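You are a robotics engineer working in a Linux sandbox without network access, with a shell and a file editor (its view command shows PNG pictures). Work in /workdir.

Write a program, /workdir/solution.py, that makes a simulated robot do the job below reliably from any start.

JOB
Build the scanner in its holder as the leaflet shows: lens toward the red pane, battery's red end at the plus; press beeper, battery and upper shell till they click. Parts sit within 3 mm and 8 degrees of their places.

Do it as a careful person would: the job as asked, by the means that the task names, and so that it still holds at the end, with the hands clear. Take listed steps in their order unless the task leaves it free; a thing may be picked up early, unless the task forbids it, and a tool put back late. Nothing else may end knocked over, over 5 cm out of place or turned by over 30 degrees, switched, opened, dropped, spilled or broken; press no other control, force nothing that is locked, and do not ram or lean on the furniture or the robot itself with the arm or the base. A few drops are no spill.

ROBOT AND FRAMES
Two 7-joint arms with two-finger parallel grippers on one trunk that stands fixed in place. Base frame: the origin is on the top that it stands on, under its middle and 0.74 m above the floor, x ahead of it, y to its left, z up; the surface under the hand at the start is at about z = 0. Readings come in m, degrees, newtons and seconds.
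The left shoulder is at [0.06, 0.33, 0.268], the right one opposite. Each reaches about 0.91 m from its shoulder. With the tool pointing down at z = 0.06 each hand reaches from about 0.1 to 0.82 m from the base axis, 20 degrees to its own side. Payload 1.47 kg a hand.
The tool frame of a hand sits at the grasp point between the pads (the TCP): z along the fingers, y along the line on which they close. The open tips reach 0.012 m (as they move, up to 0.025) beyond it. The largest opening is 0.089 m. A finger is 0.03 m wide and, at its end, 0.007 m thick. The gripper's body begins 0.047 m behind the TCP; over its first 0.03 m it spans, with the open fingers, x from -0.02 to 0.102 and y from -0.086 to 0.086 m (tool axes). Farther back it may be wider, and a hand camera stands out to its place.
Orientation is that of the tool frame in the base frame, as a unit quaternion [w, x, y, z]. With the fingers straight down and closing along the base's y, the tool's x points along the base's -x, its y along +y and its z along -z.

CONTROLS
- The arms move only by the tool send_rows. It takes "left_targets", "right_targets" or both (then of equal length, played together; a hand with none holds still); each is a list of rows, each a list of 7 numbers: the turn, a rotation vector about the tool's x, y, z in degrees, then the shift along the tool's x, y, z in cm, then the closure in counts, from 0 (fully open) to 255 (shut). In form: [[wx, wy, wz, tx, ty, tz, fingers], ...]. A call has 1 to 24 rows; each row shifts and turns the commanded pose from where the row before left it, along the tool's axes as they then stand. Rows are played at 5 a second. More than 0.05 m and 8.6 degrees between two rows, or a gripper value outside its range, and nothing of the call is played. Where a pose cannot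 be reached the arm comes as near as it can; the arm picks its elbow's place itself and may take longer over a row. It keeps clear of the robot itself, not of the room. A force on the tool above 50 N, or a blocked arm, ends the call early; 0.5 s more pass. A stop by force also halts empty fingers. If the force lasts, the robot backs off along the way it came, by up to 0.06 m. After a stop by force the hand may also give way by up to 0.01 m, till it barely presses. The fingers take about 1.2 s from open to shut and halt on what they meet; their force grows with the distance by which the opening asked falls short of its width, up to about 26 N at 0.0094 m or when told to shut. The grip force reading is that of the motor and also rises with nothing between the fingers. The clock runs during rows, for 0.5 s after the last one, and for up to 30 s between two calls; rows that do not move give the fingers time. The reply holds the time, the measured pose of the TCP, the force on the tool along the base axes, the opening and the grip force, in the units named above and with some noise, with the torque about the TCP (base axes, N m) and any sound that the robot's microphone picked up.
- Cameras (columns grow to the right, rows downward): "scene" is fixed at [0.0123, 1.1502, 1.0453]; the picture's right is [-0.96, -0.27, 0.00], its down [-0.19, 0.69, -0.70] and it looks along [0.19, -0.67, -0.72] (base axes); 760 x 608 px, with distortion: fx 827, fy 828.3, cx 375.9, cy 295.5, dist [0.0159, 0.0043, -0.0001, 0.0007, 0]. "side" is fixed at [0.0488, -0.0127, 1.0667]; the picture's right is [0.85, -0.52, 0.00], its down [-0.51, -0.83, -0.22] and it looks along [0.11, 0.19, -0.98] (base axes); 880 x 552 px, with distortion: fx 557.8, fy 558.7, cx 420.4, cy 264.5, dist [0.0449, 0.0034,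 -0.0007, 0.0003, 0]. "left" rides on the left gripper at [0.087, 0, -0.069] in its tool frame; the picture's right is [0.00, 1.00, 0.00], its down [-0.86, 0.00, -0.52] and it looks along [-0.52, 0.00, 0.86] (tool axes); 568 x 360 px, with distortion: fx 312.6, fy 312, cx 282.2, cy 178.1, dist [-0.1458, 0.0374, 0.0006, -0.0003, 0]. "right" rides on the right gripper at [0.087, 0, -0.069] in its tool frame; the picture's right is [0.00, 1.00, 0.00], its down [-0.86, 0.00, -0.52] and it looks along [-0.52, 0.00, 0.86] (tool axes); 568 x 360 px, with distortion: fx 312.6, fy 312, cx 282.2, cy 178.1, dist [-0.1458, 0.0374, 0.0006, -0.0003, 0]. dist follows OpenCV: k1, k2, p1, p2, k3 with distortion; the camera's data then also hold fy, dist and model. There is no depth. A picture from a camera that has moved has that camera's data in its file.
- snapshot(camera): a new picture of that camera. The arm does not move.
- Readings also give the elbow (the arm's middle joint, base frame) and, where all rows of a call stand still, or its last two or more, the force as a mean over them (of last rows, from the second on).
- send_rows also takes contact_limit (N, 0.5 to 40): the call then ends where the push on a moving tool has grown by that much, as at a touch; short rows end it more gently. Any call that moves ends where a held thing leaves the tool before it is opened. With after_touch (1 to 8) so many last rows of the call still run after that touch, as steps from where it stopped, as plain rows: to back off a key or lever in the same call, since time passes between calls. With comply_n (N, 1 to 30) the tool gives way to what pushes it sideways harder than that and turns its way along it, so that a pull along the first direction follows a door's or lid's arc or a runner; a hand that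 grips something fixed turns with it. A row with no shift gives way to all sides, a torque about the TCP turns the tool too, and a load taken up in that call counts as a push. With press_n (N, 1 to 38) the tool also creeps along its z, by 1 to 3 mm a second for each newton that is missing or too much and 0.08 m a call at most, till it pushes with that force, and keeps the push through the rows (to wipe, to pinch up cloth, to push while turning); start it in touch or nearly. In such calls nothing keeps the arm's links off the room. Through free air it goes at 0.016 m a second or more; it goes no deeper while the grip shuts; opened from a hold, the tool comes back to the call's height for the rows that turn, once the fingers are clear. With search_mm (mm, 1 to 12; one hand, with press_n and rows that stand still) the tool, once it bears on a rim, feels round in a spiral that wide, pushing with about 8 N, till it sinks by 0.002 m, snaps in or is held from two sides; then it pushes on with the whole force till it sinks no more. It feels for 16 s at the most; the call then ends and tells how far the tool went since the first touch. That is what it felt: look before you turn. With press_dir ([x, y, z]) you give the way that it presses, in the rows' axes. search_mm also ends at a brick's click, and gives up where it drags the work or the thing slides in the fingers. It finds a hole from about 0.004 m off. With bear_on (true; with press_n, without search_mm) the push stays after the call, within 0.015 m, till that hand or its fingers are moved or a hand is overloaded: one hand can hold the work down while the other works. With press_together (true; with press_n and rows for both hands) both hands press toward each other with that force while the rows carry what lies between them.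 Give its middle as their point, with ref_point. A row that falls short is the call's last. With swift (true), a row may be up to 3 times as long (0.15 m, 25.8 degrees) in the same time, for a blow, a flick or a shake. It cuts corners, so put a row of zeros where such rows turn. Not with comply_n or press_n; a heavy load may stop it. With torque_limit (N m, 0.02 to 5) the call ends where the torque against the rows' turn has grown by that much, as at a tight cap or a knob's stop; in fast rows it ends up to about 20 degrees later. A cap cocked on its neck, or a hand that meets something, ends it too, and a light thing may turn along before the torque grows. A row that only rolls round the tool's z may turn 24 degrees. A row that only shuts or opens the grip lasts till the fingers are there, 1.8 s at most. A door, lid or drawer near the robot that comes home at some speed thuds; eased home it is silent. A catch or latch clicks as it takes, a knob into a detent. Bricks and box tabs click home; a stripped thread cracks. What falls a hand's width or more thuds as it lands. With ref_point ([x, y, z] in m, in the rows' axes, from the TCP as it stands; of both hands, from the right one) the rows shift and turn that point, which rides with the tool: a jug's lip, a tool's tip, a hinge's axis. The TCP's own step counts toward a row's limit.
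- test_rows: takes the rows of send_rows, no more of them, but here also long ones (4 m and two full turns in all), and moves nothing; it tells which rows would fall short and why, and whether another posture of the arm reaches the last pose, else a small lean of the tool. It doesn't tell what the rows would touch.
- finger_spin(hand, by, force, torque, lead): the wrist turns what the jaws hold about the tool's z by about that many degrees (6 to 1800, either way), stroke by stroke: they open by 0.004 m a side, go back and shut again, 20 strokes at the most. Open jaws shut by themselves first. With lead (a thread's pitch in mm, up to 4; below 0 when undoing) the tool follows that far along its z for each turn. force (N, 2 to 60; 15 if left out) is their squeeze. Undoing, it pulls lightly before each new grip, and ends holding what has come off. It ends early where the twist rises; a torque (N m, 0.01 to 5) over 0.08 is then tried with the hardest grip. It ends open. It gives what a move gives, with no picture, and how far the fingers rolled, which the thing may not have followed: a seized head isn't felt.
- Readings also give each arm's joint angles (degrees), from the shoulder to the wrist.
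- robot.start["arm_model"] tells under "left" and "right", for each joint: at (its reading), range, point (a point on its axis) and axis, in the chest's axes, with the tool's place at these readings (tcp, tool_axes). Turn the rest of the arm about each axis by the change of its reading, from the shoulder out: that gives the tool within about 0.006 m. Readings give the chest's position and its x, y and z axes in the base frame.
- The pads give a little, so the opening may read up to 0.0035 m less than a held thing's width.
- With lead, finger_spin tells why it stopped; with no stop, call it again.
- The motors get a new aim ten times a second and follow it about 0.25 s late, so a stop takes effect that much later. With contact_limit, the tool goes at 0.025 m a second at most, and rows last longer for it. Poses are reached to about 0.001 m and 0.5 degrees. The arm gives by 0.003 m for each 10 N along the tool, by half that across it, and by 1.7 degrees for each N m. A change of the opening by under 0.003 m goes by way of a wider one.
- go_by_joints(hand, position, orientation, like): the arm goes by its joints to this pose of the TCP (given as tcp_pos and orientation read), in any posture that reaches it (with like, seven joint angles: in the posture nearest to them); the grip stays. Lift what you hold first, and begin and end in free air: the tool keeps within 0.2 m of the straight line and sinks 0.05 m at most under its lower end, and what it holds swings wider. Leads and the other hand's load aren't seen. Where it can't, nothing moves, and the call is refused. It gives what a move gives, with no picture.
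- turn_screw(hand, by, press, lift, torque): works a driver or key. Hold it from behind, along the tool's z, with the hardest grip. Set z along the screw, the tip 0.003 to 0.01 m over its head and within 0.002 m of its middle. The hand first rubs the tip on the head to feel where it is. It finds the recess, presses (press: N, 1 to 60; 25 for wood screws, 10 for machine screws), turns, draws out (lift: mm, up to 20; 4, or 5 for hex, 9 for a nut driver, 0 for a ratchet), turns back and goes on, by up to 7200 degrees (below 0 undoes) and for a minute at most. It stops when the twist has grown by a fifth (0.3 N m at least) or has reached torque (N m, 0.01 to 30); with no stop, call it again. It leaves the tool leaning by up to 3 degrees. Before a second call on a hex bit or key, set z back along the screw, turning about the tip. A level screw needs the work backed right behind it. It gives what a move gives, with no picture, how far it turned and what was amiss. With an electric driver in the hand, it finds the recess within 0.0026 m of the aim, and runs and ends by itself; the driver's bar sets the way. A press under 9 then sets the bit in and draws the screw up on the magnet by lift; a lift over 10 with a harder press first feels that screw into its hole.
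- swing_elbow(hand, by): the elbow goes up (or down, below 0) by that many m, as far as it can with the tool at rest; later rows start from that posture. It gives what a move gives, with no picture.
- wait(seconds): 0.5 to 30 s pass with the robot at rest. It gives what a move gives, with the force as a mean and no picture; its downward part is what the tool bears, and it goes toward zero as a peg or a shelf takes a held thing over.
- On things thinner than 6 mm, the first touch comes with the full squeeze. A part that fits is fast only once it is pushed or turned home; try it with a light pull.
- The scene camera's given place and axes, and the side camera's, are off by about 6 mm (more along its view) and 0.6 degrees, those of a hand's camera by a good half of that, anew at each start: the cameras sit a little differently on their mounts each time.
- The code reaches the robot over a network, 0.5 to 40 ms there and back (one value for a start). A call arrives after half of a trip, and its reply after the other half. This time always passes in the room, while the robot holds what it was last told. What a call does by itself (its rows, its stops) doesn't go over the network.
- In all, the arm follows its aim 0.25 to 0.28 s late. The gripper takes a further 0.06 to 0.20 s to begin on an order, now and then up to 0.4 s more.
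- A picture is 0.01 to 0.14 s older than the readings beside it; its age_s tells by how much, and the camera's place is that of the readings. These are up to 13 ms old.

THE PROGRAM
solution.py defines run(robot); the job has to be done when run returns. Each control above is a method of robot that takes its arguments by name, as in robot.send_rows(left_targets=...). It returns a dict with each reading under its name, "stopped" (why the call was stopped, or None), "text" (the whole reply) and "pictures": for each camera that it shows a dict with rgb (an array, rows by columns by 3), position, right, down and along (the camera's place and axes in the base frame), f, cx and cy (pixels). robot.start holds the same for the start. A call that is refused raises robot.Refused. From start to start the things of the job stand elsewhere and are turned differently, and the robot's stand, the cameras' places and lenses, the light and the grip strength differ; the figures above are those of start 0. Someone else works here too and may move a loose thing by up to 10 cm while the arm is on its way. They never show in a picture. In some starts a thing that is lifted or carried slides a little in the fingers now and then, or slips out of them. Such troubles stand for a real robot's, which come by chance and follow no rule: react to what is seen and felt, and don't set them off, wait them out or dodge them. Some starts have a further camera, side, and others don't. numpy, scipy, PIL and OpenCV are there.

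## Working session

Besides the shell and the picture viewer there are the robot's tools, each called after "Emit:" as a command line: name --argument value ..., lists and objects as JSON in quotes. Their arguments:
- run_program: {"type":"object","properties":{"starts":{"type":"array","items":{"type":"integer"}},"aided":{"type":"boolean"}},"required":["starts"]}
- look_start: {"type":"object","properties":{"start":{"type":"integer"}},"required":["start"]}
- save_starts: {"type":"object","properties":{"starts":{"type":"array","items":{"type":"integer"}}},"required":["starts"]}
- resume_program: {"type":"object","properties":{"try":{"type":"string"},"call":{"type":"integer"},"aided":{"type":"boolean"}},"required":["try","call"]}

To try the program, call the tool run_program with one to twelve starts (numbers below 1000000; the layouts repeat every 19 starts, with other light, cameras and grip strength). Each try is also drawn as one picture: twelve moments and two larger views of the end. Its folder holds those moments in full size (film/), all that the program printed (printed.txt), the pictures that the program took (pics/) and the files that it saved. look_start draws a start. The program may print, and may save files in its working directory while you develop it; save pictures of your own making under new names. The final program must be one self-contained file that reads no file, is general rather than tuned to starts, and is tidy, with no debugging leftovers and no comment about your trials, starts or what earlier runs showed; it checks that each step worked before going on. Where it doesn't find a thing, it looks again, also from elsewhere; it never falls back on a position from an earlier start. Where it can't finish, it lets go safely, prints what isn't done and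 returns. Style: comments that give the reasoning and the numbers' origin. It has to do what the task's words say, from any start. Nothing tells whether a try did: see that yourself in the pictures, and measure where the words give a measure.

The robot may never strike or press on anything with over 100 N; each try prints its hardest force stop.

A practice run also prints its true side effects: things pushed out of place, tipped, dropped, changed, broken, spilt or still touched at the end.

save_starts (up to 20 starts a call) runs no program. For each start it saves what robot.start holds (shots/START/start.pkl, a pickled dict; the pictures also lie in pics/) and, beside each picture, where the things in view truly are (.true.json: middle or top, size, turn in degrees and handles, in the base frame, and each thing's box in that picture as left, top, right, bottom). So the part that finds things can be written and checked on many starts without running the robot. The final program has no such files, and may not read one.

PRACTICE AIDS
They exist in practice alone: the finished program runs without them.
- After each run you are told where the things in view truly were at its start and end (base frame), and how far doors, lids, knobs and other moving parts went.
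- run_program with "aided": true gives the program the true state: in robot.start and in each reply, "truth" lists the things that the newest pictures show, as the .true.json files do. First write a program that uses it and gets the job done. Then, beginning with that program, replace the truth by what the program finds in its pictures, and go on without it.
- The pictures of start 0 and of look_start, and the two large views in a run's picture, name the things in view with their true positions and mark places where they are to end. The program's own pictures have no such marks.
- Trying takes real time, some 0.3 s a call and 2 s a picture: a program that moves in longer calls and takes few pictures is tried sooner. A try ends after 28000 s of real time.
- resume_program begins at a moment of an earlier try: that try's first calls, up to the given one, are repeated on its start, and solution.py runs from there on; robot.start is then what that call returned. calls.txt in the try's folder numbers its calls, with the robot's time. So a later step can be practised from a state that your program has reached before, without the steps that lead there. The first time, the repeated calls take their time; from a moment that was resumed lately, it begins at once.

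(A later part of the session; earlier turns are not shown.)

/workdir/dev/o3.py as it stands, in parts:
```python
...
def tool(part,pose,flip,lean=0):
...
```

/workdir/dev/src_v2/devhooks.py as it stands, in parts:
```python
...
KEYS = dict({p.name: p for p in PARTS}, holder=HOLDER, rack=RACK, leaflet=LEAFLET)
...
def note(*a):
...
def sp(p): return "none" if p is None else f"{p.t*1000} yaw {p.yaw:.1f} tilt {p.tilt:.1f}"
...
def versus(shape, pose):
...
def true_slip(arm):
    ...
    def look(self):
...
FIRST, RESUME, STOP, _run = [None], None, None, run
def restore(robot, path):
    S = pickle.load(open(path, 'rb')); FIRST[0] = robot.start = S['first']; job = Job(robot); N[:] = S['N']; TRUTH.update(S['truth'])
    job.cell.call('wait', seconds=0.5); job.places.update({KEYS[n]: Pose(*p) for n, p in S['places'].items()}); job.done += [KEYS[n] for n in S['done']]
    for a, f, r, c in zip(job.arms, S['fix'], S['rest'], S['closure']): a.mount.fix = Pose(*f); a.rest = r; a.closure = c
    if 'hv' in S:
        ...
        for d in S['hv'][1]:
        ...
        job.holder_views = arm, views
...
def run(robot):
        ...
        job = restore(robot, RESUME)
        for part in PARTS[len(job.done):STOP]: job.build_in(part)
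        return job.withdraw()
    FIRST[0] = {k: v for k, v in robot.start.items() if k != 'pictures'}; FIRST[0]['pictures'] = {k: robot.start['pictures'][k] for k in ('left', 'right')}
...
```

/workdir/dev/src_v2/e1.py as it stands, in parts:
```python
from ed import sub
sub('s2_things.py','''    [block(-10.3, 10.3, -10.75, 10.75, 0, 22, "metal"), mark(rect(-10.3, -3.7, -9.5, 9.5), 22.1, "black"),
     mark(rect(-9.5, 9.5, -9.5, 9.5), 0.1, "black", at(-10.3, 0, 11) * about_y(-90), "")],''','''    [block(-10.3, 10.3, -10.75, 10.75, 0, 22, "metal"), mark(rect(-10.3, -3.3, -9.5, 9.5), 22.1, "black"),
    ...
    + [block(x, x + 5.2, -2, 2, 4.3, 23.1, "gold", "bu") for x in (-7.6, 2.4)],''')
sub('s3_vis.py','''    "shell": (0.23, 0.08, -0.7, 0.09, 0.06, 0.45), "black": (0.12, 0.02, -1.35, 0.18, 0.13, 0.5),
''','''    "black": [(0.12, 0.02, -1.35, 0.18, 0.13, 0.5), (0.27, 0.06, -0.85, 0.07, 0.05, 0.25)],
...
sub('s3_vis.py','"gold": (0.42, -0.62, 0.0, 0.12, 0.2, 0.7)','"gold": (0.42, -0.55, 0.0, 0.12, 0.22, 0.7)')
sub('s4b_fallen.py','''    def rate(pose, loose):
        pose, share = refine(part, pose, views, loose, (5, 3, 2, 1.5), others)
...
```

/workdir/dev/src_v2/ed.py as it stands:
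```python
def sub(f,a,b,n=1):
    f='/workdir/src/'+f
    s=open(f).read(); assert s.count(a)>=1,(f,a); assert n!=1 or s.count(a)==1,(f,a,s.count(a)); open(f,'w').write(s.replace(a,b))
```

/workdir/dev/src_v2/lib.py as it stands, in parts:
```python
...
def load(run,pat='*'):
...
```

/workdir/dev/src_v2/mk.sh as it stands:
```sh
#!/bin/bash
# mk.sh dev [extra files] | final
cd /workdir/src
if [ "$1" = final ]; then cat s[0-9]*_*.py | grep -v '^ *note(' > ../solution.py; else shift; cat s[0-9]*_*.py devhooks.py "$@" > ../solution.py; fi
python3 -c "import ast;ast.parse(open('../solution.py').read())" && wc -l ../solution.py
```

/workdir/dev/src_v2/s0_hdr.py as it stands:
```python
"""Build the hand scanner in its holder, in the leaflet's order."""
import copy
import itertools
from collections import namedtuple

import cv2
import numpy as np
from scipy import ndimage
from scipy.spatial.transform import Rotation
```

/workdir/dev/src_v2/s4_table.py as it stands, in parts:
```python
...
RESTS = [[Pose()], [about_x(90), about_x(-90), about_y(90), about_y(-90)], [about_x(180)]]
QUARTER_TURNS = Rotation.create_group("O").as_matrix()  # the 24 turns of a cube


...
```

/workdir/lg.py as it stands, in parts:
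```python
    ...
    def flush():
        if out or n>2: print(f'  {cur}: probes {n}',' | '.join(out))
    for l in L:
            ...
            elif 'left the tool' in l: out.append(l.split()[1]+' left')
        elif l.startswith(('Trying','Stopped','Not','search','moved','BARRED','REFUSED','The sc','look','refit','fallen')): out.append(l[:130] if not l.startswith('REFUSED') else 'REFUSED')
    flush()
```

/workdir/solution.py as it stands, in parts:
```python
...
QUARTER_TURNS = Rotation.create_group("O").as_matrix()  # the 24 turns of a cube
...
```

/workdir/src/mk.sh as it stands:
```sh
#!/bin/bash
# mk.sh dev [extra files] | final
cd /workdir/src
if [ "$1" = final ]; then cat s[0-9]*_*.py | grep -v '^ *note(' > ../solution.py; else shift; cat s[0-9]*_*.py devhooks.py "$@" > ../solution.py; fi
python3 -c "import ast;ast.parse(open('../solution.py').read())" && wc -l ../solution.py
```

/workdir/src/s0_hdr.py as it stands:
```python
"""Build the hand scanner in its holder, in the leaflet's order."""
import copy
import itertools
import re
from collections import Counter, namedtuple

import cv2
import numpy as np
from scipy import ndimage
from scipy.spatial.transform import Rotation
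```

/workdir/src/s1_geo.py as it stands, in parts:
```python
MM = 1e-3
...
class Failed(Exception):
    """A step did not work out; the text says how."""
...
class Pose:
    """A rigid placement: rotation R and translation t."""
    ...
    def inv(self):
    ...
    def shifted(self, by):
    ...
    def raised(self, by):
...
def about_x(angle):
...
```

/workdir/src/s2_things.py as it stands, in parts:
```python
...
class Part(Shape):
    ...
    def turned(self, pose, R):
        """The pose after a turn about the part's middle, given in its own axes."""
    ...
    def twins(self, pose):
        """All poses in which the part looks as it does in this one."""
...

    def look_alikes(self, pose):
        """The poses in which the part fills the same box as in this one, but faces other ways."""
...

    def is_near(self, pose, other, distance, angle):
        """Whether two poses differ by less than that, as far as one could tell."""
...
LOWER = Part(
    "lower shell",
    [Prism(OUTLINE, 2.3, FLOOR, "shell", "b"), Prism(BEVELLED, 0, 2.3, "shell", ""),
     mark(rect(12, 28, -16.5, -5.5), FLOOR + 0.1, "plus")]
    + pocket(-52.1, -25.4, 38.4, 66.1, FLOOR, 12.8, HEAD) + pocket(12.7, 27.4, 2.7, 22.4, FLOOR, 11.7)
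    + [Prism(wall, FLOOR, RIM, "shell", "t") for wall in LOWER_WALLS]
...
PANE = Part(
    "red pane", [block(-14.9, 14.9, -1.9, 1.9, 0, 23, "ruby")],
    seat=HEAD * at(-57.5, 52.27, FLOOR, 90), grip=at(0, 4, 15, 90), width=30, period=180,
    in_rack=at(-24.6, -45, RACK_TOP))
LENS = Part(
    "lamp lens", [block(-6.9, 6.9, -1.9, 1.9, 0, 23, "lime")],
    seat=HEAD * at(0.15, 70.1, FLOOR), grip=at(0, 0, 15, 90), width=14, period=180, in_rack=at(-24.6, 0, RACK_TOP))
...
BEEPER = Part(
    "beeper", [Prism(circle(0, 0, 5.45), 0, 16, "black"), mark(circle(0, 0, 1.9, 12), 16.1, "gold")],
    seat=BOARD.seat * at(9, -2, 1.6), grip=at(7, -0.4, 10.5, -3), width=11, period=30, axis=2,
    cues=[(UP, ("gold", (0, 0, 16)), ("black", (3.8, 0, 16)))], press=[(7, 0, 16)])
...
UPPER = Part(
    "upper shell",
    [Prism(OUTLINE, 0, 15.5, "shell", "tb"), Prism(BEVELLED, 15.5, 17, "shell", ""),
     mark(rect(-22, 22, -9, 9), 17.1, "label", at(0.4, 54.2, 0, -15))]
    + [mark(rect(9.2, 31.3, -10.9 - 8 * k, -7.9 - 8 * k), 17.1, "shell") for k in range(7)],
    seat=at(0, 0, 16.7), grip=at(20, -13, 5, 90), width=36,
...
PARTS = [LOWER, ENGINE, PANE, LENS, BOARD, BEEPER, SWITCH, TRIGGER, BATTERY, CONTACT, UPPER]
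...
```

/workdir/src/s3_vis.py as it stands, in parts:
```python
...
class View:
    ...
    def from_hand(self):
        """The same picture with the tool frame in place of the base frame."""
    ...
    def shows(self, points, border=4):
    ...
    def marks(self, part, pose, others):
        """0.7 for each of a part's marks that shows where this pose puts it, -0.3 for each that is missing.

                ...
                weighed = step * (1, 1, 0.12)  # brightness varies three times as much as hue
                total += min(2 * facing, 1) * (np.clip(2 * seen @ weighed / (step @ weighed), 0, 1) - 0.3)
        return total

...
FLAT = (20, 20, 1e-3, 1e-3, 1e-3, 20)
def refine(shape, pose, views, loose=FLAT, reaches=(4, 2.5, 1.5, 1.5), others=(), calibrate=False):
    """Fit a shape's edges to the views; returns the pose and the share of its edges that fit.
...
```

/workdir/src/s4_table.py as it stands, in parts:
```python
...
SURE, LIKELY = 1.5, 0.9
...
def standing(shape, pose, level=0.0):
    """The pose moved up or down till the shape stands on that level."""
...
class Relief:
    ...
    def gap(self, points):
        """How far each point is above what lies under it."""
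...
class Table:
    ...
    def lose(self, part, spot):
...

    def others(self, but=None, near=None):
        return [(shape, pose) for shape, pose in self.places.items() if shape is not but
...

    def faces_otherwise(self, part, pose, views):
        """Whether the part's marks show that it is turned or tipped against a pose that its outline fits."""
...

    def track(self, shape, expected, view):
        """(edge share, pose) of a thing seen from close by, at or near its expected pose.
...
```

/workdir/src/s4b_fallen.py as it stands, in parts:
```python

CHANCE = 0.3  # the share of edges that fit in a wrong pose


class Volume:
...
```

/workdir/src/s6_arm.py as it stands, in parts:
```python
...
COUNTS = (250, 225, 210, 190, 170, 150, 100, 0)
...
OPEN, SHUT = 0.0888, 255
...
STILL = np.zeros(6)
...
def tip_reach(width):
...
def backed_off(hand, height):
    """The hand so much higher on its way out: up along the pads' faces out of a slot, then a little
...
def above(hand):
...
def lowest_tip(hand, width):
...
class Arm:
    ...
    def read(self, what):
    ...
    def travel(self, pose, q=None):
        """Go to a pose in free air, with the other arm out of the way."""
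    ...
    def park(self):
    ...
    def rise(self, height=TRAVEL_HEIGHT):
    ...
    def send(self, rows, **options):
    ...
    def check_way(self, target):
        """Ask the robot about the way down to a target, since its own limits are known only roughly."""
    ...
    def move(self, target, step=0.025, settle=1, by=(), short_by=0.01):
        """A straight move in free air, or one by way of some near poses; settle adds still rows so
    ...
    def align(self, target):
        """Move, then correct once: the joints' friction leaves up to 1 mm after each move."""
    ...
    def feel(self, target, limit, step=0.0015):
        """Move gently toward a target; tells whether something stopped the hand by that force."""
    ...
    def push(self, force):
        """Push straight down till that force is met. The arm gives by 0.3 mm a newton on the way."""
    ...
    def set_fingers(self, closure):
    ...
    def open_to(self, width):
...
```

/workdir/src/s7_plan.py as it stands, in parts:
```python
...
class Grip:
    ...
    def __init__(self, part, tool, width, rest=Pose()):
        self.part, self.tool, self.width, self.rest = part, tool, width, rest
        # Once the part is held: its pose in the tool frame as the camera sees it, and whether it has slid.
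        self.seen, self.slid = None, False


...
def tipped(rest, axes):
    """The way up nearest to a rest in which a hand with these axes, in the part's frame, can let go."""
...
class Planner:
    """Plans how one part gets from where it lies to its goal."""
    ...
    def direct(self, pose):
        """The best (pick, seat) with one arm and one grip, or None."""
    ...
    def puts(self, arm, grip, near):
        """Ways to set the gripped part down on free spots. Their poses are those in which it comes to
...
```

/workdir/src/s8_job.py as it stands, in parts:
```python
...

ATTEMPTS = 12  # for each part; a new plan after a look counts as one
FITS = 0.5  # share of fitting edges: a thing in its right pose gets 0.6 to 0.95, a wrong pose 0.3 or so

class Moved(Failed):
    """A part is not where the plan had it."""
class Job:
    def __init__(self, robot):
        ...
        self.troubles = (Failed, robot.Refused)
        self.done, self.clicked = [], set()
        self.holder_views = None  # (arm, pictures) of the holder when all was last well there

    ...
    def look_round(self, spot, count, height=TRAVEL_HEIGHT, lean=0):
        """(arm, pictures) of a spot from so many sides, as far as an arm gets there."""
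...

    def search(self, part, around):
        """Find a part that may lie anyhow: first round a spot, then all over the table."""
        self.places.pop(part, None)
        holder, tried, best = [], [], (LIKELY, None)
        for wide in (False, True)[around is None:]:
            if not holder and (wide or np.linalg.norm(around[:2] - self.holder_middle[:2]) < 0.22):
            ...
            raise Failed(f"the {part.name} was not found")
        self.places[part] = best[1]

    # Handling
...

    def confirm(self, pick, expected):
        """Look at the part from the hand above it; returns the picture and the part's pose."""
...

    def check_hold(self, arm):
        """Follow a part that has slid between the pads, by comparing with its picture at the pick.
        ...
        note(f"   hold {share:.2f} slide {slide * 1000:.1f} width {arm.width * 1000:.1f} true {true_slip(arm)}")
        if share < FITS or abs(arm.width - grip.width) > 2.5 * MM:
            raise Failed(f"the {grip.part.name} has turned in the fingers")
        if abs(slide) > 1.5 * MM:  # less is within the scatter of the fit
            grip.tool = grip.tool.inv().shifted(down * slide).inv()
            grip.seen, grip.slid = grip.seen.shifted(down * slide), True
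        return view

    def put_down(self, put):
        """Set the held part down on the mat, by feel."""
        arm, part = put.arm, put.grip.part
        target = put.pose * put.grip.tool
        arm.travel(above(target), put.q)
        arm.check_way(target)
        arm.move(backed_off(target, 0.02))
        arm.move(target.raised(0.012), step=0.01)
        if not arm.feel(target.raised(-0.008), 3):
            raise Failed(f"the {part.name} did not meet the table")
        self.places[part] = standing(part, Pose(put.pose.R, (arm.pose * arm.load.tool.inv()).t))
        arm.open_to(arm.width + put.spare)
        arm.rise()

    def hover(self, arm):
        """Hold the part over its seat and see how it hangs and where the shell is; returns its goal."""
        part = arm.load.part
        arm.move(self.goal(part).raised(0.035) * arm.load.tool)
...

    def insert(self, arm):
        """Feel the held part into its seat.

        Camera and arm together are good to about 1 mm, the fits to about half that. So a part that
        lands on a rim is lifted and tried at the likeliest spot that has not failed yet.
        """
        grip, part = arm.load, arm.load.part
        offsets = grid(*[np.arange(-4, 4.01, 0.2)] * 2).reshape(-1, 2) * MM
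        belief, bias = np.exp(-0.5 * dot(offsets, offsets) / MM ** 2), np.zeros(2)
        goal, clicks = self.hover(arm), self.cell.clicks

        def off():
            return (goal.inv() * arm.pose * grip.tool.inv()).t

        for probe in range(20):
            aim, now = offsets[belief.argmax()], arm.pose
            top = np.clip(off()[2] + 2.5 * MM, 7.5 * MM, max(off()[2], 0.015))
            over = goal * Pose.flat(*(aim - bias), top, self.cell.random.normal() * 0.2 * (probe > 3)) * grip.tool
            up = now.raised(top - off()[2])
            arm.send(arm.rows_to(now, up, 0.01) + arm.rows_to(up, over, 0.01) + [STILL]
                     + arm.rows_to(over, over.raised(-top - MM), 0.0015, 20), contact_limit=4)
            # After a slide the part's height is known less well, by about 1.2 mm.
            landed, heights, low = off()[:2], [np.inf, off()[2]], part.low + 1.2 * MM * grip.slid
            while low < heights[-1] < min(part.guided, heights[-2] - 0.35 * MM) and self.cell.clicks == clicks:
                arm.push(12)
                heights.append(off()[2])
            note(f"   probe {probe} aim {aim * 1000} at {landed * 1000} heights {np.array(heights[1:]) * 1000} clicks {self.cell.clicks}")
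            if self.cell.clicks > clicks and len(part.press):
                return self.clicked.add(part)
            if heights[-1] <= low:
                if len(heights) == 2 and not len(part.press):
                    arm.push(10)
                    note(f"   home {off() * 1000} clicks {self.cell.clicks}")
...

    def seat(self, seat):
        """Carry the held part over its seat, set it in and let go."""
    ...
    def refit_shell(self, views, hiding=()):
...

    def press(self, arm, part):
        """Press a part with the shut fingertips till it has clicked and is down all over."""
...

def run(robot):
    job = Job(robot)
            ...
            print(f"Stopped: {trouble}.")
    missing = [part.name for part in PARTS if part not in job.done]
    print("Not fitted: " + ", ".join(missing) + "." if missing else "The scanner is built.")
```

View /tmp/a.png

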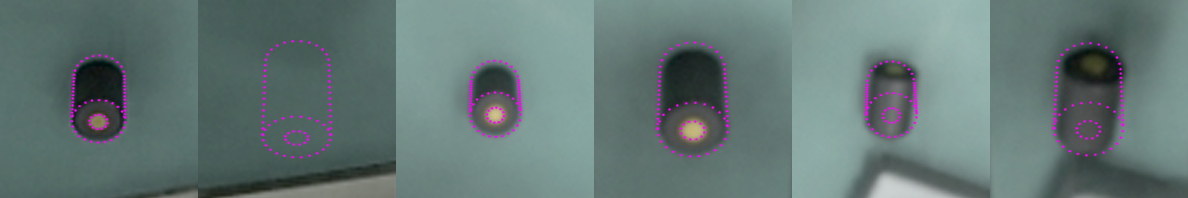

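```bash
cd /workdir/src; cat > /tmp/e.py <<'EOF'
from ed import sub
import re
def cut(f,a,b,new=''):
    p='/workdir/src/'+f;s=open(p).read();i=s.index(a);j=s.index(b,i) if b else len(s);open(p,'w').write(s[:i]+new+s[j:])
cut('s2_things.py','    def look_alikes','    def is_near')
cut('s4_table.py','    def faces_otherwise','    def track','''    def lacks_marks(self, part, pose, views):
        """Whether the marks belie a pose: a part's outline may fit it though the part is turned or tipped."""
        return np.mean([view.marks(part, pose, self.others(part, pose.t)) for view in views]) < -0.1

''')
sub('s0_hdr.py','''QUARTER_TURNS = Rotation.create_group("O").as_matrix()  # the 24 turns of a cube\n''','')
sub('s4b_fallen.py','''CHANCE = 0.3  # the share of edges that fit in a wrong pose\n''','''CHANCE = 0.3  # the share of edges that fit in a wrong pose\nQUARTER_TURNS = Rotation.create_group("O").as_matrix()  # the 24 turns of a cube\n''')
sub('s3_vis.py','''"""0.7 for each of a part's marks that shows where this pose puts it, -0.3 for each that is missing.''','''"""0.6 for each of a part's marks that shows where this pose puts it, -0.4 for each that is missing.''')
sub('s3_vis.py','0, 1) - 0.3)\n        return total','0, 1) - 0.4)\n        return total')

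cut('s8_job.py','ATTEMPTS = 12','class Moved','''ATTEMPTS, REPEATS = 30, 6  # for one part: in all (a new plan after a look counts), and ending the same way
FITS = 0.5  # share of fitting edges: a thing in its right pose gets 0.6 to 0.95, a wrong pose 0.3 or so


''')
sub('s8_job.py','''        self.done, self.clicked = [], set()
''','''        self.done, self.clicked = set(), self.cell.clicked
''')
sub('s8_job.py','''    def search(self, part, around):
        """Find a part that may lie anyhow: first round a spot, then all over the table."""
        self.places.pop(part, None)
        holder, tried, best = [], [], (LIKELY, None)
''','''    def search(self, part):
        """Find a part that may lie anyhow: first round where it was lost, then all over the table."""
        around, holder, tried, best = self.table.lost.get(part), [], [], (LIKELY, None)
''')
sub('s8_job.py','''        self.places[part] = best[1]
''','''        self.places[part] = self.table.foot_first(part, best[1])
''')
sub('s4_table.py','''    def others(self, but=None, near=None):''','''    def foot_first(self, part, pose):
        """A plain plate looks the same upside down. One that has toppled has its foot nearer to where it was lost."""
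        if part not in (PANE, LENS):
            return pose
        spot = self.lost.get(part, pose.t)
        return min(pose, part.turned(pose, about_x(180).R),
                   key=lambda guess: np.linalg.norm((guess.t - spot)[:2]) + 3 * guess.t[2])

    def others(self, but=None, near=None):''')
cut('s8_job.py','    def confirm(self','    def check_hold','''    def give_up_on(self, part, spot, trouble):
        """Forget where a part is, so that the next attempt begins with a search round a spot."""
        self.table.lose(part, spot)
        raise trouble

    def confirm(self, pick, expected):
        """Look at the part from the hand above it; returns the picture and the part's pose."""
        part, view = pick.grip.part, pick.arm.look()
        if view.shows(expected(part.points)).sum() < 30:
            return view, expected  # a hand that leans back looks past it
        share, pose = self.table.track(part, expected, view)
        note(f"   confirm {share:.2f} {view.marks(part, pose, ()):.2f} {versus(part, pose)}")
        # After a search, which has seen the marks from all sides, this one view does not overrule it.
        if share < FITS or (part not in self.table.lost and self.table.lacks_marks(part, pose, [view])):
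            self.give_up_on(part, expected.t, Moved)
        pose = min(part.twins(pose), key=lambda twin: twin.gap(expected)[1])
        if part is BEEPER and pose.tilt < 45:
            pose = Pose(expected.R, pose.t)  # it is round, so any heading will do
        self.places[part] = pose
        distance, angle = pose.gap(pick.pose)
        if distance > 8 * MM or angle > 15:
            raise Moved
        return view, pose

    def pick(self, pick):
        """Take a part, looking twice on the way down."""
        arm, grip, part = pick.arm, copy.copy(pick.grip), pick.grip.part
        arm.travel(above(pick.pose * grip.tool), pick.q)
        first, pose = self.confirm(pick, pick.pose)
        arm.open_to(grip.width + pick.spare)
        arm.check_way(pose * grip.tool)
        clear = pose(part.corners)[:, 2].max() - lowest_tip(pose * grip.tool, grip.width) + 4 * MM
        arm.move(backed_off(pose * grip.tool, clear + 0.015), settle=2)
        second, nearer = self.confirm(pick, pose)
        fits = [refine(part, guess, [first, second], FLAT, (3, 2, 1.5), self.table.others(part, pose.t))
                for guess in [nearer] + [pose] * (pose.gap(nearer)[0] < 5 * MM)]
        both = max(fits, key=lambda fit: fit[1])[0]
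        pose = Pose(pose.R if part is BEEPER and pose.tilt < 45 else both.R, both.t)
        note(f"   both {versus(part, pose)}")
        target = pose * grip.tool
        arm.align(backed_off(target, clear))
        landed = arm.feel(target, 5, step=0.003)
        # The joints' friction may leave the hand short, and a flat part has no millimetre to spare.
        if not landed and arm.pose.t[2] > target.t[2] + 0.5 * MM:
            arm.feel(target, 3)
        if arm.pose.t[2] < target.t[2] + 2 * MM:
            arm.set_fingers(SHUT)
        note(f"   shut {arm.width * 1000:.1f} of {grip.width * 1000:.1f} {(arm.pose.t - target.t) * 1000} {landed}")
        if arm.closure != SHUT or abs(arm.width - grip.width) > 2.5 * MM:
            arm.barred.append(target)
            self.give_up_on(part, pose.t, Failed(f"the fingers did not get a proper hold of the {part.name}"))
        # The pads centre and square the part; along and up the pads it stays where it was seen.
        held = grip.tool.inv()
        held.t[::2] = (arm.pose.inv() * pose).t[::2]
        grip.tool, arm.load = held.inv(), grip
        grip.seen, share = refine(part, held, [arm.look().from_hand()], (1e-3, 3, 3, 0.2, 0.2, 0.5), (3, 2, 1.5))
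        note(f"   baseline {share:.2f} {sp(held.inv() * grip.seen)}")
        del self.places[part]
        self.table.lost.pop(part, None)

''')
sub('s8_job.py','''        if share < FITS or abs(arm.width - grip.width) > 2.5 * MM:
            raise Failed(f"the {grip.part.name} has turned''','''        if share < FITS or abs(arm.width - grip.width) > 2.5 * MM:
            grip.seen = None
            raise Failed(f"the {grip.part.name} has turned''')
sub('s8_job.py','''            grip.seen, grip.slid = grip.seen.shifted(down * slide), True
''','''            grip.seen = grip.seen.shifted(down * slide)
''')
sub('s7_plan.py','''        # Once the part is held: its pose in the tool frame as the camera sees it, and whether it has slid.
        self.seen, self.slid = None, False
''','''        self.seen = None  # the held part's pose in the tool frame as the camera sees it, while that is known
''')
cut('s8_job.py','    def put_down(self','    def hover','''    def put_down(self, put):
        """Set the held part down on the mat, by feel."""
        arm, part, grip = put.arm, put.grip.part, put.arm.load
        target = put.pose * put.grip.tool
        arm.travel(above(target), put.q)
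        arm.check_way(target)
        arm.move(target.raised(0.025))
        if not arm.feel(target.raised(-0.008), 3):
            raise Failed(f"the {part.name} did not meet the table")
        note(f"   put {(arm.pose.t - target.t) * 1000} true {true_slip(arm)}")
        self.places[part] = standing(part, Pose(put.pose.R, (arm.pose * grip.tool.inv()).t))
        if grip.seen is None or abs(arm.pose.t[2] - target.t[2]) > 4 * MM:
            self.table.lose(part, self.places[part].t)
        arm.open_to(arm.width + put.spare)
        arm.rise()

''')
cut('s8_job.py','    def insert(self','    def seat(self','''    def insert(self, arm):
        """Feel the held part into its seat.

        Camera and arm together are good to about 1 mm, the fits to about half that. So a part often
        lands on a rim, and the hand then feels round for the opening.
        """
        grip, part = arm.load, arm.load.part

        def height():
            return (goal.inv() * arm.pose * grip.tool.inv()).t[2]

        for _ in range(3):
            goal = self.hover(arm)
            arm.feel(goal.raised(-MM) * grip.tool, 4)
            heights, searches = [np.inf, height()], 0
            note(f"   landed {(goal.inv() * arm.pose * grip.tool.inv()).t * 1000}")
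            while heights[-1] > part.low and not self.has_clicked(part) and searches < 3:
                if heights[-1] < min(part.guided, heights[-2] - 0.35 * MM) or heights[-1] < part.guided and len(heights) == 2:
                    arm.push(12)
                else:
                    searches += 1
                    stopped = arm.send([STILL] * 2, press_n=8, search_mm=3)
                    note(f"   probe {stopped[30:80]} {(goal.inv() * arm.pose * grip.tool.inv()).t * 1000}")
                heights.append(height())
            note(f"   heights {np.array(heights[1:]) * 1000} clicked {part in self.clicked} true {true_slip(arm)}")
            if heights[-1] <= part.low or self.has_clicked(part):
                if not len(part.press):
                    arm.push(8)
                return
        raise Failed(f"the {part.name} does not go into its seat")

''')
sub('s8_job.py','''                if heights[-1] < min(part.guided, heights[-2] - 0.35 * MM) or heights[-1] < part.guided and len(heights) == 2:
''','''                if heights[-1] < min(part.guided, heights[-2] - 0.35 * MM):
''')
cut('s8_job.py','    def press(self','def run(robot)','''    def has_clicked(self, part):
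        return len(part.press) > 0 and part in self.clicked

    def press(self, seat):
        """Press a part with the shut fingertips till it has clicked and is down all over."""
        arm, part, hand = seat.arm, seat.grip.part, seat.pose * seat.grip.tool
        if arm.pose.gap(hand)[0] > 0.05:
            arm.travel(above(hand), seat.q)
        for spot in self.goal(part)(part.press):
            tip = Pose(hand.R, spot - hand.R[:, 2] * tip_reach(0))
            arm.closure = COUNTS[0]
            arm.move(tip.raised(0.025), settle=5)
            arm.move(tip.raised(0.008))
            arm.feel(tip.raised(-0.004), 4)
            for force in (10, 16, 24, None):
                down = arm.pose.t[2] - tip.t[2] < 2 * MM
                note(f"   press {force} {(arm.pose.t - tip.t) * 1000} clicked {part in self.clicked}")
                if force is None or (down and part in self.clicked):
                    break
                arm.push(force)
            arm.move(tip.raised(0.025))
            if not down and part not in self.clicked:
                self.give_up_on(part, spot, Failed(f"the {part.name} did not click"))

    def is_seated(self, part, pose):
        return part.is_near(pose, self.goal(part), 2.5 * MM, 7)

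    def inspect(self, part):
        """Check from three sides that a part sits as it should, and that those before it still do."""
        arm, views = self.look_round(self.holder_middle, 3)
        if part is not UPPER:
            self.refit_shell(views)
        amiss = []
        for other in [UPPER] if part is UPPER else self.done | {part}:
            goal = self.places[other] = self.places[LOWER] if other is LOWER else self.goal(other)
            fits = [refine(other, goal.raised(up), views, (1, 1, 2, 3, 3, 3), (3, 2, 1.5), self.table.others(other, goal.t))
                    for up in (0, 4 * MM)]
            pose, share = max(fits, key=lambda fit: fit[1])
            # Amid the shell's many edges an empty seat gets a share of up to 0.5.
            if share < 0.58 or not self.is_seated(other, pose) or self.table.lacks_marks(other, pose, views):
                amiss.append(other)
            note(f"   inspect {other.name} {share:.2f} {sp(goal.inv() * pose)} {versus(other, goal)}" + " AMISS" * (other in amiss)) if other is part or other in amiss else None
        for other in amiss:
            self.table.lose(other, self.places[other].t)
        self.done = (self.done | {part}) - set(amiss)
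        if not amiss:
            self.holder_views = arm, views

    def fetch(self, planner):
        """Take a part to its seat and return how, or else set it down where that will be easier."""
        part, pose = planner.part, self.places[planner.part]
        way = planner.direct(pose)
        # A pick at the very end of a joint's range is left to a relay, if there is an easier one.
        relay = planner.relay(pose) if way is None or way[0].cost > 2.5 else None
        if relay is None and way is None:
            for arm in self.arms:
                arm.barred.clear()
            self.give_up_on(part, pose.t, Failed(f"neither arm can take the {part.name} where it lies"))
        if way is None or (relay is not None and relay[0].cost < way[0].cost):
            pick, put = relay
            note(f"   relay {pick.arm.name} {pick.cost:.1f} w {pick.grip.width * 1000:.1f} {sp(pick.pose * pick.grip.tool)} -> {put.cost:.1f} {sp(put.pose)}")
            self.pick(pick)
            self.put_down(put)
            raise Moved
        pick, seat = way
        note(f"   direct {pick.arm.name} {pick.cost:.1f} {seat.cost:.1f} spare {pick.spare}")
        self.pick(pick)
        self.seat(seat)
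        return seat

    def fit(self, part):
        """One attempt to get a part from where it is into its seat."""
        self.cell.part = part
        if self.has_clicked(part):
            self.places[part] = self.goal(part)  # pulling at it now would lift the whole scanner
        elif part not in self.places:
            self.search(part)
        planner = Planner(self.cell, part, self.goal(part))
        if not planner.seats:
            raise Failed(f"neither arm reaches the seat of the {part.name}")
        seat = min(planner.seats, key=lambda seat: seat.cost)
        if not self.is_seated(part, self.places[part]):
            seat = self.fetch(planner)
        if len(part.press):
            self.press(seat)
        self.inspect(part)
        if part not in self.done:
            raise Failed(f"the {part.name} does not sit right")

    def free_hands(self):
        """After a step that went wrong: set down what is held, and lift the hands."""
        for arm in self.arms:
            if arm.closure == SHUT and (not arm.load or self.has_clicked(arm.load.part)):
                arm.open_to(arm.width + 6 * MM)
            arm.rise()
            if arm.load:
                grip = arm.load
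                put = next(Planner(self.cell, grip.part, None).puts(arm, grip, arm.pose.t), None)
                if put is None:
                    raise Failed(f"there is no room to set the {grip.part.name} down")
                self.put_down(put)

    def persist(self, step, *arguments):
        """Repeat a step till it works."""
        failures = Counter()
        for _ in range(ATTEMPTS):
            try:
                self.free_hands()
                return step(*arguments)
            except Moved:
                note("   moved")
            except self.troubles as trouble:
                failures[str(trouble)] += not isinstance(trouble, Dropped)  # a slip is chance
                if failures[str(trouble)] == REPEATS:
                    raise Failed(str(trouble)) from trouble
                print(f"Trying again: {trouble}.")
        raise Failed("too many attempts went wrong")

    @property
    def missing(self):
        return [part for part in PARTS if part not in self.done]

    def build_in(self, part):
        self.persist(self.fit, part)

    def build(self):
        self.persist(self.get_bearings)
        # An inspection may put an earlier part back on the list.
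        for _ in range(2 * len(PARTS)):
            if self.missing:
                self.build_in(self.missing[0])

    def withdraw(self):
        self.free_hands()
        for arm in self.arms:
            arm.park()


''')
sub('s8_job.py','''    missing = [part.name for part in PARTS if part not in job.done]
''','''    missing = [part.name for part in job.missing]
''')
sub('devhooks.py',"job.done += [KEYS[n] for n in S['done']]","job.done |= {KEYS[n] for n in S['done']}; job.clicked |= job.done")
sub('devhooks.py',"""        for part in PARTS[len(job.done):STOP]: job.build_in(part)
""","""        for _ in range(20):
            if job.missing and PARTS.index(job.missing[0]) < (STOP or 11): job.build_in(job.missing[0])
""")
EOF
python3 - < /tmp/e.py; ./mk.sh dev; sed -i "s/elif l.startswith(('Trying',/elif 'AMISS' in l: out.append(l[:140])\n        elif l.startswith(('Trying',/" ../lg.py; sed -i 's/if out or n>2/if out or n>1/' ../lg.py
```

```text
2049 ../solution.pyTraceback (most recent call last):
  File "<stdin>", line 11, in <module>
  File "/workdir/src/ed.py", line 3, in sub
    s=open(f).read(); assert s.count(a)>=1,(f,a); assert n!=1 or s.count(a)==1,(f,a,s.count(a)); open(f,'w').write(s.replace(a,b))
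                             ^^^^^^^^^^^^^
AssertionError: ('/workdir/src/s0_hdr.py', 'QUARTER_TURNS = Rotation.create_group("O").as_matrix()  # the 24 turns of a cube\n')
```

Emit:
run_program --starts '[36,37,29,31]' --aided true

```text
start 36: the program crashed; ended at 140 s after 88 calls; force stops 0; side effects: shell lower is still touched; picture: runs/032_start36/film.png
truly, at the start (base frame, m): lower scanner shell middle [0.191, 0.226, 0.011], turned -88.0 degrees; red scanner pane middle [0.213, -0.172, 0.02], turned -81.0 degrees; green lamp lens middle [0.258, -0.165, 0.02], turned -81.0 degrees; charging contact plate middle [0.302, -0.157, 0.02], turned -81.0 degrees; scan engine middle [0.315, -0.086, 0.011], turned -55.0 degrees; green circuit board middle [0.116, -0.18, 0.009], turned -43.0 degrees; white trigger switch middle [0.376, -0.127, 0.011], turned -55.0 degrees; orange trigger middle [0.21, -0.303, 0.011], turned 123.0 degrees; black beeper middle [0.173, -0.054, 0.008], turned -42.0 degrees; blue battery middle [0.266, -0.217, 0.017], turned -81.0 degrees; upper scanner shell middle [0.299, 0.455, 0.009], turned -80.0 degrees; small parts rack middle [0.261, -0.189, 0.008], turned -81.0 degrees; leaflet middle [0.554, 0.051, 0.133], turned -97.0 degrees
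truly, at the end (base frame, m): lower scanner shell middle [0.305, 0.051, 0.039], turned -90.0 degrees; red scanner pane middle [0.213, -0.172, 0.02], turned -81.0 degrees; green lamp lens middle [0.258, -0.165, 0.02], turned -81.0 degrees; charging contact plate middle [0.302, -0.157, 0.02], turned -81.0 degrees; scan engine middle [0.315, -0.086, 0.011], turned -55.0 degrees; green circuit board middle [0.116, -0.18, 0.009], turned -43.0 degrees; white trigger switch middle [0.376, -0.127, 0.011], turned -55.0 degrees; orange trigger middle [0.21, -0.303, 0.011], turned 123.0 degrees; black beeper middle [0.173, -0.054, 0.008], turned -42.0 degrees; blue battery middle [0.266, -0.217, 0.017], turned -81.0 degrees; upper scanner shell middle [0.299, 0.455, 0.009], turned -80.0 degrees; small parts rack middle [0.261, -0.189, 0.008], turned -81.0 degrees; leaflet middle [0.554, 0.051, 0.133], turned -97.0 degrees
Traceback (most recent call last):
  File "solution.py", line 2048, in run
    _run(robot)
    ~~~~^^^^^^^
  File "solution.py", line 1976, in run
    step()
    ~~~~^^
  File "solution.py", line 1964, in build
    self.build_in(part)
    ~~~~~~~~~~~~~^^^^^^
  File "solution.py", line 2026, in build_in
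    return _build_in(self, part)
  File "solution.py", line 1958, in build_in
    self.persist(self.fit, part)
    ~~~~~~~~~~~~^^^^^^^^^^^^^^^^
  File "solution.py", line 1950, in persist
    return step(*arguments)
  File "solution.py", line 1928, in fit
    self.seat(seat)
    ~~~~~~~~~^^^^^^
  File "solution.py", line 1867, in seat
    self.insert(arm)
    ~~~~~~~~~~~^^^^^
  File "solution.py", line 1830, in insert
    goal, clicks = self.hover(arm), self.cell.clicks
                                    ^^^^^^^^^^^^^^^^
AttributeError: 'Cell' object has no attribute 'clicks'. Did you mean: 'clicked'?

start 37: the program crashed; ended at 149 s after 90 calls; force stops 0; side effects: shell lower is still touched; picture: runs/032_start37/film.png
truly, at the start (base frame, m): lower scanner shell middle [0.382, 0.413, 0.011], turned 79.0 degrees; red scanner pane middle [0.232, 0.084, 0.02], turned -80.0 degrees; green lamp lens middle [0.277, 0.092, 0.02], turned -80.0 degrees; charging contact plate middle [0.321, 0.1, 0.02], turned -80.0 degrees; scan engine middle [0.466, 0.163, 0.011], turned -7.0 degrees; green circuit board middle [0.457, -0.122, 0.009], turned -160.0 degrees; white trigger switch middle [0.369, -0.064, 0.011], turned -59.0 degrees; orange trigger middle [0.221, 0.363, 0.011], turned -116.0 degrees; black beeper middle [0.067, 0.114, 0.008], turned -129.0 degrees; blue battery middle [0.286, 0.04, 0.017], turned -80.0 degrees; upper scanner shell middle [0.171, 0.529, 0.009], turned -157.0 degrees; small parts rack middle [0.281, 0.068, 0.008], turned -80.0 degrees; leaflet middle [0.613, 0.257, 0.133], turned -91.0 degrees
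truly, at the end (base frame, m): lower scanner shell middle [0.304, 0.249, 0.038], turned -90.0 degrees; red scanner pane middle [0.232, 0.084, 0.02], turned -80.0 degrees; green lamp lens middle [0.277, 0.092, 0.02], turned -80.0 degrees; charging contact plate middle [0.321, 0.1, 0.02], turned -80.0 degrees; scan engine middle [0.466, 0.163, 0.011], turned -7.0 degrees; green circuit board middle [0.457, -0.122, 0.009], turned -160.0 degrees; white trigger switch middle [0.369, -0.064, 0.011], turned -59.0 degrees; orange trigger middle [0.221, 0.363, 0.011], turned -116.0 degrees; black beeper middle [0.067, 0.114, 0.008], turned -129.0 degrees; blue battery middle [0.286, 0.04, 0.017], turned -80.0 degrees; upper scanner shell middle [0.171, 0.529, 0.009], turned -157.0 degrees; small parts rack middle [0.281, 0.068, 0.008], turned -80.0 degrees; leaflet middle [0.613, 0.257, 0.133], turned -91.0 degrees
Trying again: the lower shell has turned in the fingers.
Traceback (most recent call last):
  File "solution.py", line 2048, in run
    _run(robot)
    ~~~~^^^^^^^
  File "solution.py", line 1976, in run
    step()
    ~~~~^^
  File "solution.py", line 1964, in build
    self.build_in(part)
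    ~~~~~~~~~~~~~^^^^^^
  File "solution.py", line 2026, in build_in
    return _build_in(self, part)
  File "solution.py", line 1958, in build_in
    self.persist(self.fit, part)
    ~~~~~~~~~~~~^^^^^^^^^^^^^^^^
  File "solution.py", line 1950, in persist
    return step(*arguments)
  File "solution.py", line 1928, in fit
    self.seat(seat)
    ~~~~~~~~~^^^^^^
  File "solution.py", line 1867, in seat
    self.insert(arm)
    ~~~~~~~~~~~^^^^^
  File "solution.py", line 1830, in insert
    goal, clicks = self.hover(arm), self.cell.clicks
                                    ^^^^^^^^^^^^^^^^
AttributeError: 'Cell' object has no attribute 'clicks'. Did you mean: 'clicked'?

start 29: the program crashed; ended at 106 s after 68 calls; force stops 0; side effects: shell lower is still touched; picture: runs/032_start29/film.png
truly, at the start (base frame, m): lower scanner shell middle [0.251, 0.294, 0.011], turned -95.0 degrees; red scanner pane middle [0.234, -0.173, 0.02], turned -73.0 degrees; green lamp lens middle [0.277, -0.16, 0.02], turned -73.0 degrees; charging contact plate middle [0.32, -0.147, 0.02], turned -73.0 degrees; scan engine middle [0.348, -0.069, 0.011], turned -176.0 degrees; green circuit board middle [0.054, -0.249, 0.009], turned 17.0 degrees; white trigger switch middle [0.403, -0.142, 0.011], turned 96.0 degrees; orange trigger middle [0.233, -0.064, 0.011], turned 44.0 degrees; black beeper middle [0.339, -0.331, 0.008], turned -127.0 degrees; blue battery middle [0.293, -0.211, 0.017], turned -73.0 degrees; upper scanner shell middle [0.283, 0.485, 0.009], turned -111.0 degrees; leaflet middle [0.535, 0.089, 0.133], turned -90.0 degrees; small parts rack middle [0.284, -0.184, 0.008], turned -73.0 degrees
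truly, at the end (base frame, m): lower scanner shell middle [0.255, 0.051, 0.038], turned -90.0 degrees; red scanner pane middle [0.234, -0.173, 0.02], turned -73.0 degrees; green lamp lens middle [0.277, -0.16, 0.02], turned -73.0 degrees; charging contact plate middle [0.32, -0.147, 0.02], turned -73.0 degrees; scan engine middle [0.348, -0.069, 0.011], turned -176.0 degrees; green circuit board middle [0.054, -0.249, 0.009], turned 17.0 degrees; white trigger switch middle [0.403, -0.142, 0.011], turned 96.0 degrees; orange trigger middle [0.233, -0.064, 0.011], turned 44.0 degrees; black beeper middle [0.339, -0.331, 0.008], turned -127.0 degrees; blue battery middle [0.293, -0.211, 0.017], turned -73.0 degrees; upper scanner shell middle [0.283, 0.485, 0.009], turned -111.0 degrees; small parts rack middle [0.284, -0.184, 0.008], turned -73.0 degrees; leaflet middle [0.535, 0.089, 0.133], turned -90.0 degrees
Traceback (most recent call last):
  File "solution.py", line 2048, in run
    _run(robot)
    ~~~~^^^^^^^
  File "solution.py", line 1976, in run
    step()
    ~~~~^^
  File "solution.py", line 1964, in build
    self.build_in(part)
    ~~~~~~~~~~~~~^^^^^^
  File "solution.py", line 2026, in build_in
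    return _build_in(self, part)
  File "solution.py", line 1958, in build_in
    self.persist(self.fit, part)
    ~~~~~~~~~~~~^^^^^^^^^^^^^^^^
  File "solution.py", line 1950, in persist
    return step(*arguments)
  File "solution.py", line 1928, in fit
    self.seat(seat)
    ~~~~~~~~~^^^^^^
  File "solution.py", line 1867, in seat
    self.insert(arm)
    ~~~~~~~~~~~^^^^^
  File "solution.py", line 1830, in insert
    goal, clicks = self.hover(arm), self.cell.clicks
                                    ^^^^^^^^^^^^^^^^
AttributeError: 'Cell' object has no attribute 'clicks'. Did you mean: 'clicked'?

start 31: the program crashed; ended at 110 s after 67 calls; force stops 0; side effects: shell lower is still touched; picture: runs/032_start31/film.png
truly, at the start (base frame, m): lower scanner shell middle [0.33, 0.281, 0.011], turned -81.0 degrees; red scanner pane middle [0.274, -0.075, 0.02], turned -100.0 degrees; green lamp lens middle [0.319, -0.082, 0.02], turned -100.0 degrees; charging contact plate middle [0.363, -0.09, 0.02], turned -100.0 degrees; scan engine middle [0.113, -0.005, 0.011], turned 52.0 degrees; green circuit board middle [0.284, -0.382, 0.009], turned 162.0 degrees; white trigger switch middle [0.147, -0.107, 0.011], turned 51.0 degrees; orange trigger middle [0.025, -0.238, 0.011], turned -158.0 degrees; black beeper middle [0.167, -0.197, 0.008], turned 90.0 degrees; blue battery middle [0.31, -0.135, 0.017], turned -100.0 degrees; upper scanner shell middle [0.346, 0.486, 0.009], turned -107.0 degrees; small parts rack middle [0.314, -0.107, 0.008], turned -100.0 degrees; leaflet middle [0.601, 0.062, 0.133], turned -89.0 degrees
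truly, at the end (base frame, m): lower scanner shell middle [0.306, 0.051, 0.039], turned -89.0 degrees; red scanner pane middle [0.274, -0.075, 0.02], turned -100.0 degrees; green lamp lens middle [0.319, -0.082, 0.02], turned -100.0 degrees; charging contact plate middle [0.363, -0.09, 0.02], turned -100.0 degrees; scan engine middle [0.113, -0.005, 0.011], turned 52.0 degrees; green circuit board middle [0.284, -0.382, 0.009], turned 162.0 degrees; white trigger switch middle [0.147, -0.107, 0.011], turned 51.0 degrees; orange trigger middle [0.025, -0.238, 0.011], turned -158.0 degrees; black beeper middle [0.167, -0.197, 0.008], turned 90.0 degrees; blue battery middle [0.31, -0.135, 0.017], turned -100.0 degrees; upper scanner shell middle [0.346, 0.486, 0.009], turned -107.0 degrees; small parts rack middle [0.314, -0.107, 0.008], turned -100.0 degrees; leaflet middle [0.601, 0.062, 0.133], turned -89.0 degrees
Traceback (most recent call last):
  File "solution.py", line 2048, in run
    _run(robot)
    ~~~~^^^^^^^
  File "solution.py", line 1976, in run
    step()
    ~~~~^^
  File "solution.py", line 1964, in build
    self.build_in(part)
    ~~~~~~~~~~~~~^^^^^^
  File "solution.py", line 2026, in build_in
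    return _build_in(self, part)
  File "solution.py", line 1958, in build_in
    self.persist(self.fit, part)
    ~~~~~~~~~~~~^^^^^^^^^^^^^^^^
  File "solution.py", line 1950, in persist
    return step(*arguments)
  File "solution.py", line 1928, in fit
    self.seat(seat)
    ~~~~~~~~~^^^^^^
  File "solution.py", line 1867, in seat
    self.insert(arm)
    ~~~~~~~~~~~^^^^^
  File "solution.py", line 1830, in insert
    goal, clicks = self.hover(arm), self.cell.clicks
                                    ^^^^^^^^^^^^^^^^
AttributeError: 'Cell' object has no attribute 'clicks'. Did you mean: 'clicked'?
```

```bash
cd /workdir/src; grep -n QUARTER_TURNS s*.py | cut -c1-120; python3 - <<'EOF'
s=open('/tmp/e.py').read()
i=s.index("cut('s2_things.py'");j=s.index("sub('s0_hdr.py'")
s=s[:i]+s[j:]
import subprocess
f=[l.split(':')[0] for l in subprocess.getoutput('grep -n "^QUARTER_TURNS" s*.py').split('\n') if l]
print(f)
if f: s=s.replace("sub('s0_hdr.py'",f"sub('{f[0]}'")
else: s=s.replace("sub('s0_hdr.py'","#sub('s0_hdr.py'")
open('/tmp/e.py','w').write(s)
EOF
python3 - < /tmp/e.py && ./mk.sh dev && python3 -m pyflakes ../solution.py 2>&1 | head; grep -n "clicks\|lost_at\|\.slid" ../solution.py; grep -B3 -A3 "has turned" ../runs/032_start37/log.txt | cut -c1-150
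```

```text
s1_geo.py:3:QUARTER_TURNS = Rotation.create_group("O").as_matrix()  # the 24 turns of a cube
s4b_fallen.py:75:    more = (R[best, None] @ QUARTER_TURNS).reshape(-1, 3, 3), t[best].repeat(len(QUARTER_TURNS), 0)
['s1_geo.py']
2107 ../solution.py
python3.13: No module named pyflakes
   baseline 0.67 [ 0.4  -0.   -0.61] yaw 0.0 tilt 0.5
      pic 19 call 60
   hold 0.31 slide 1.4 width 35.9 true [ 0.01  0.19 16.57] tilt 15
Trying again: the lower shell has turned in the fingers.
   direct right 0.1 0.0 spare 0.016
      pic 20 call 71
      track 0.73/0.76 [ 258.73 -147.89    0.  ] yaw 30.6 tilt 0.0 | 0.73/0.76 [ 258.72 -147.9     0.  ] yaw 30.6 tilt 0.0
```

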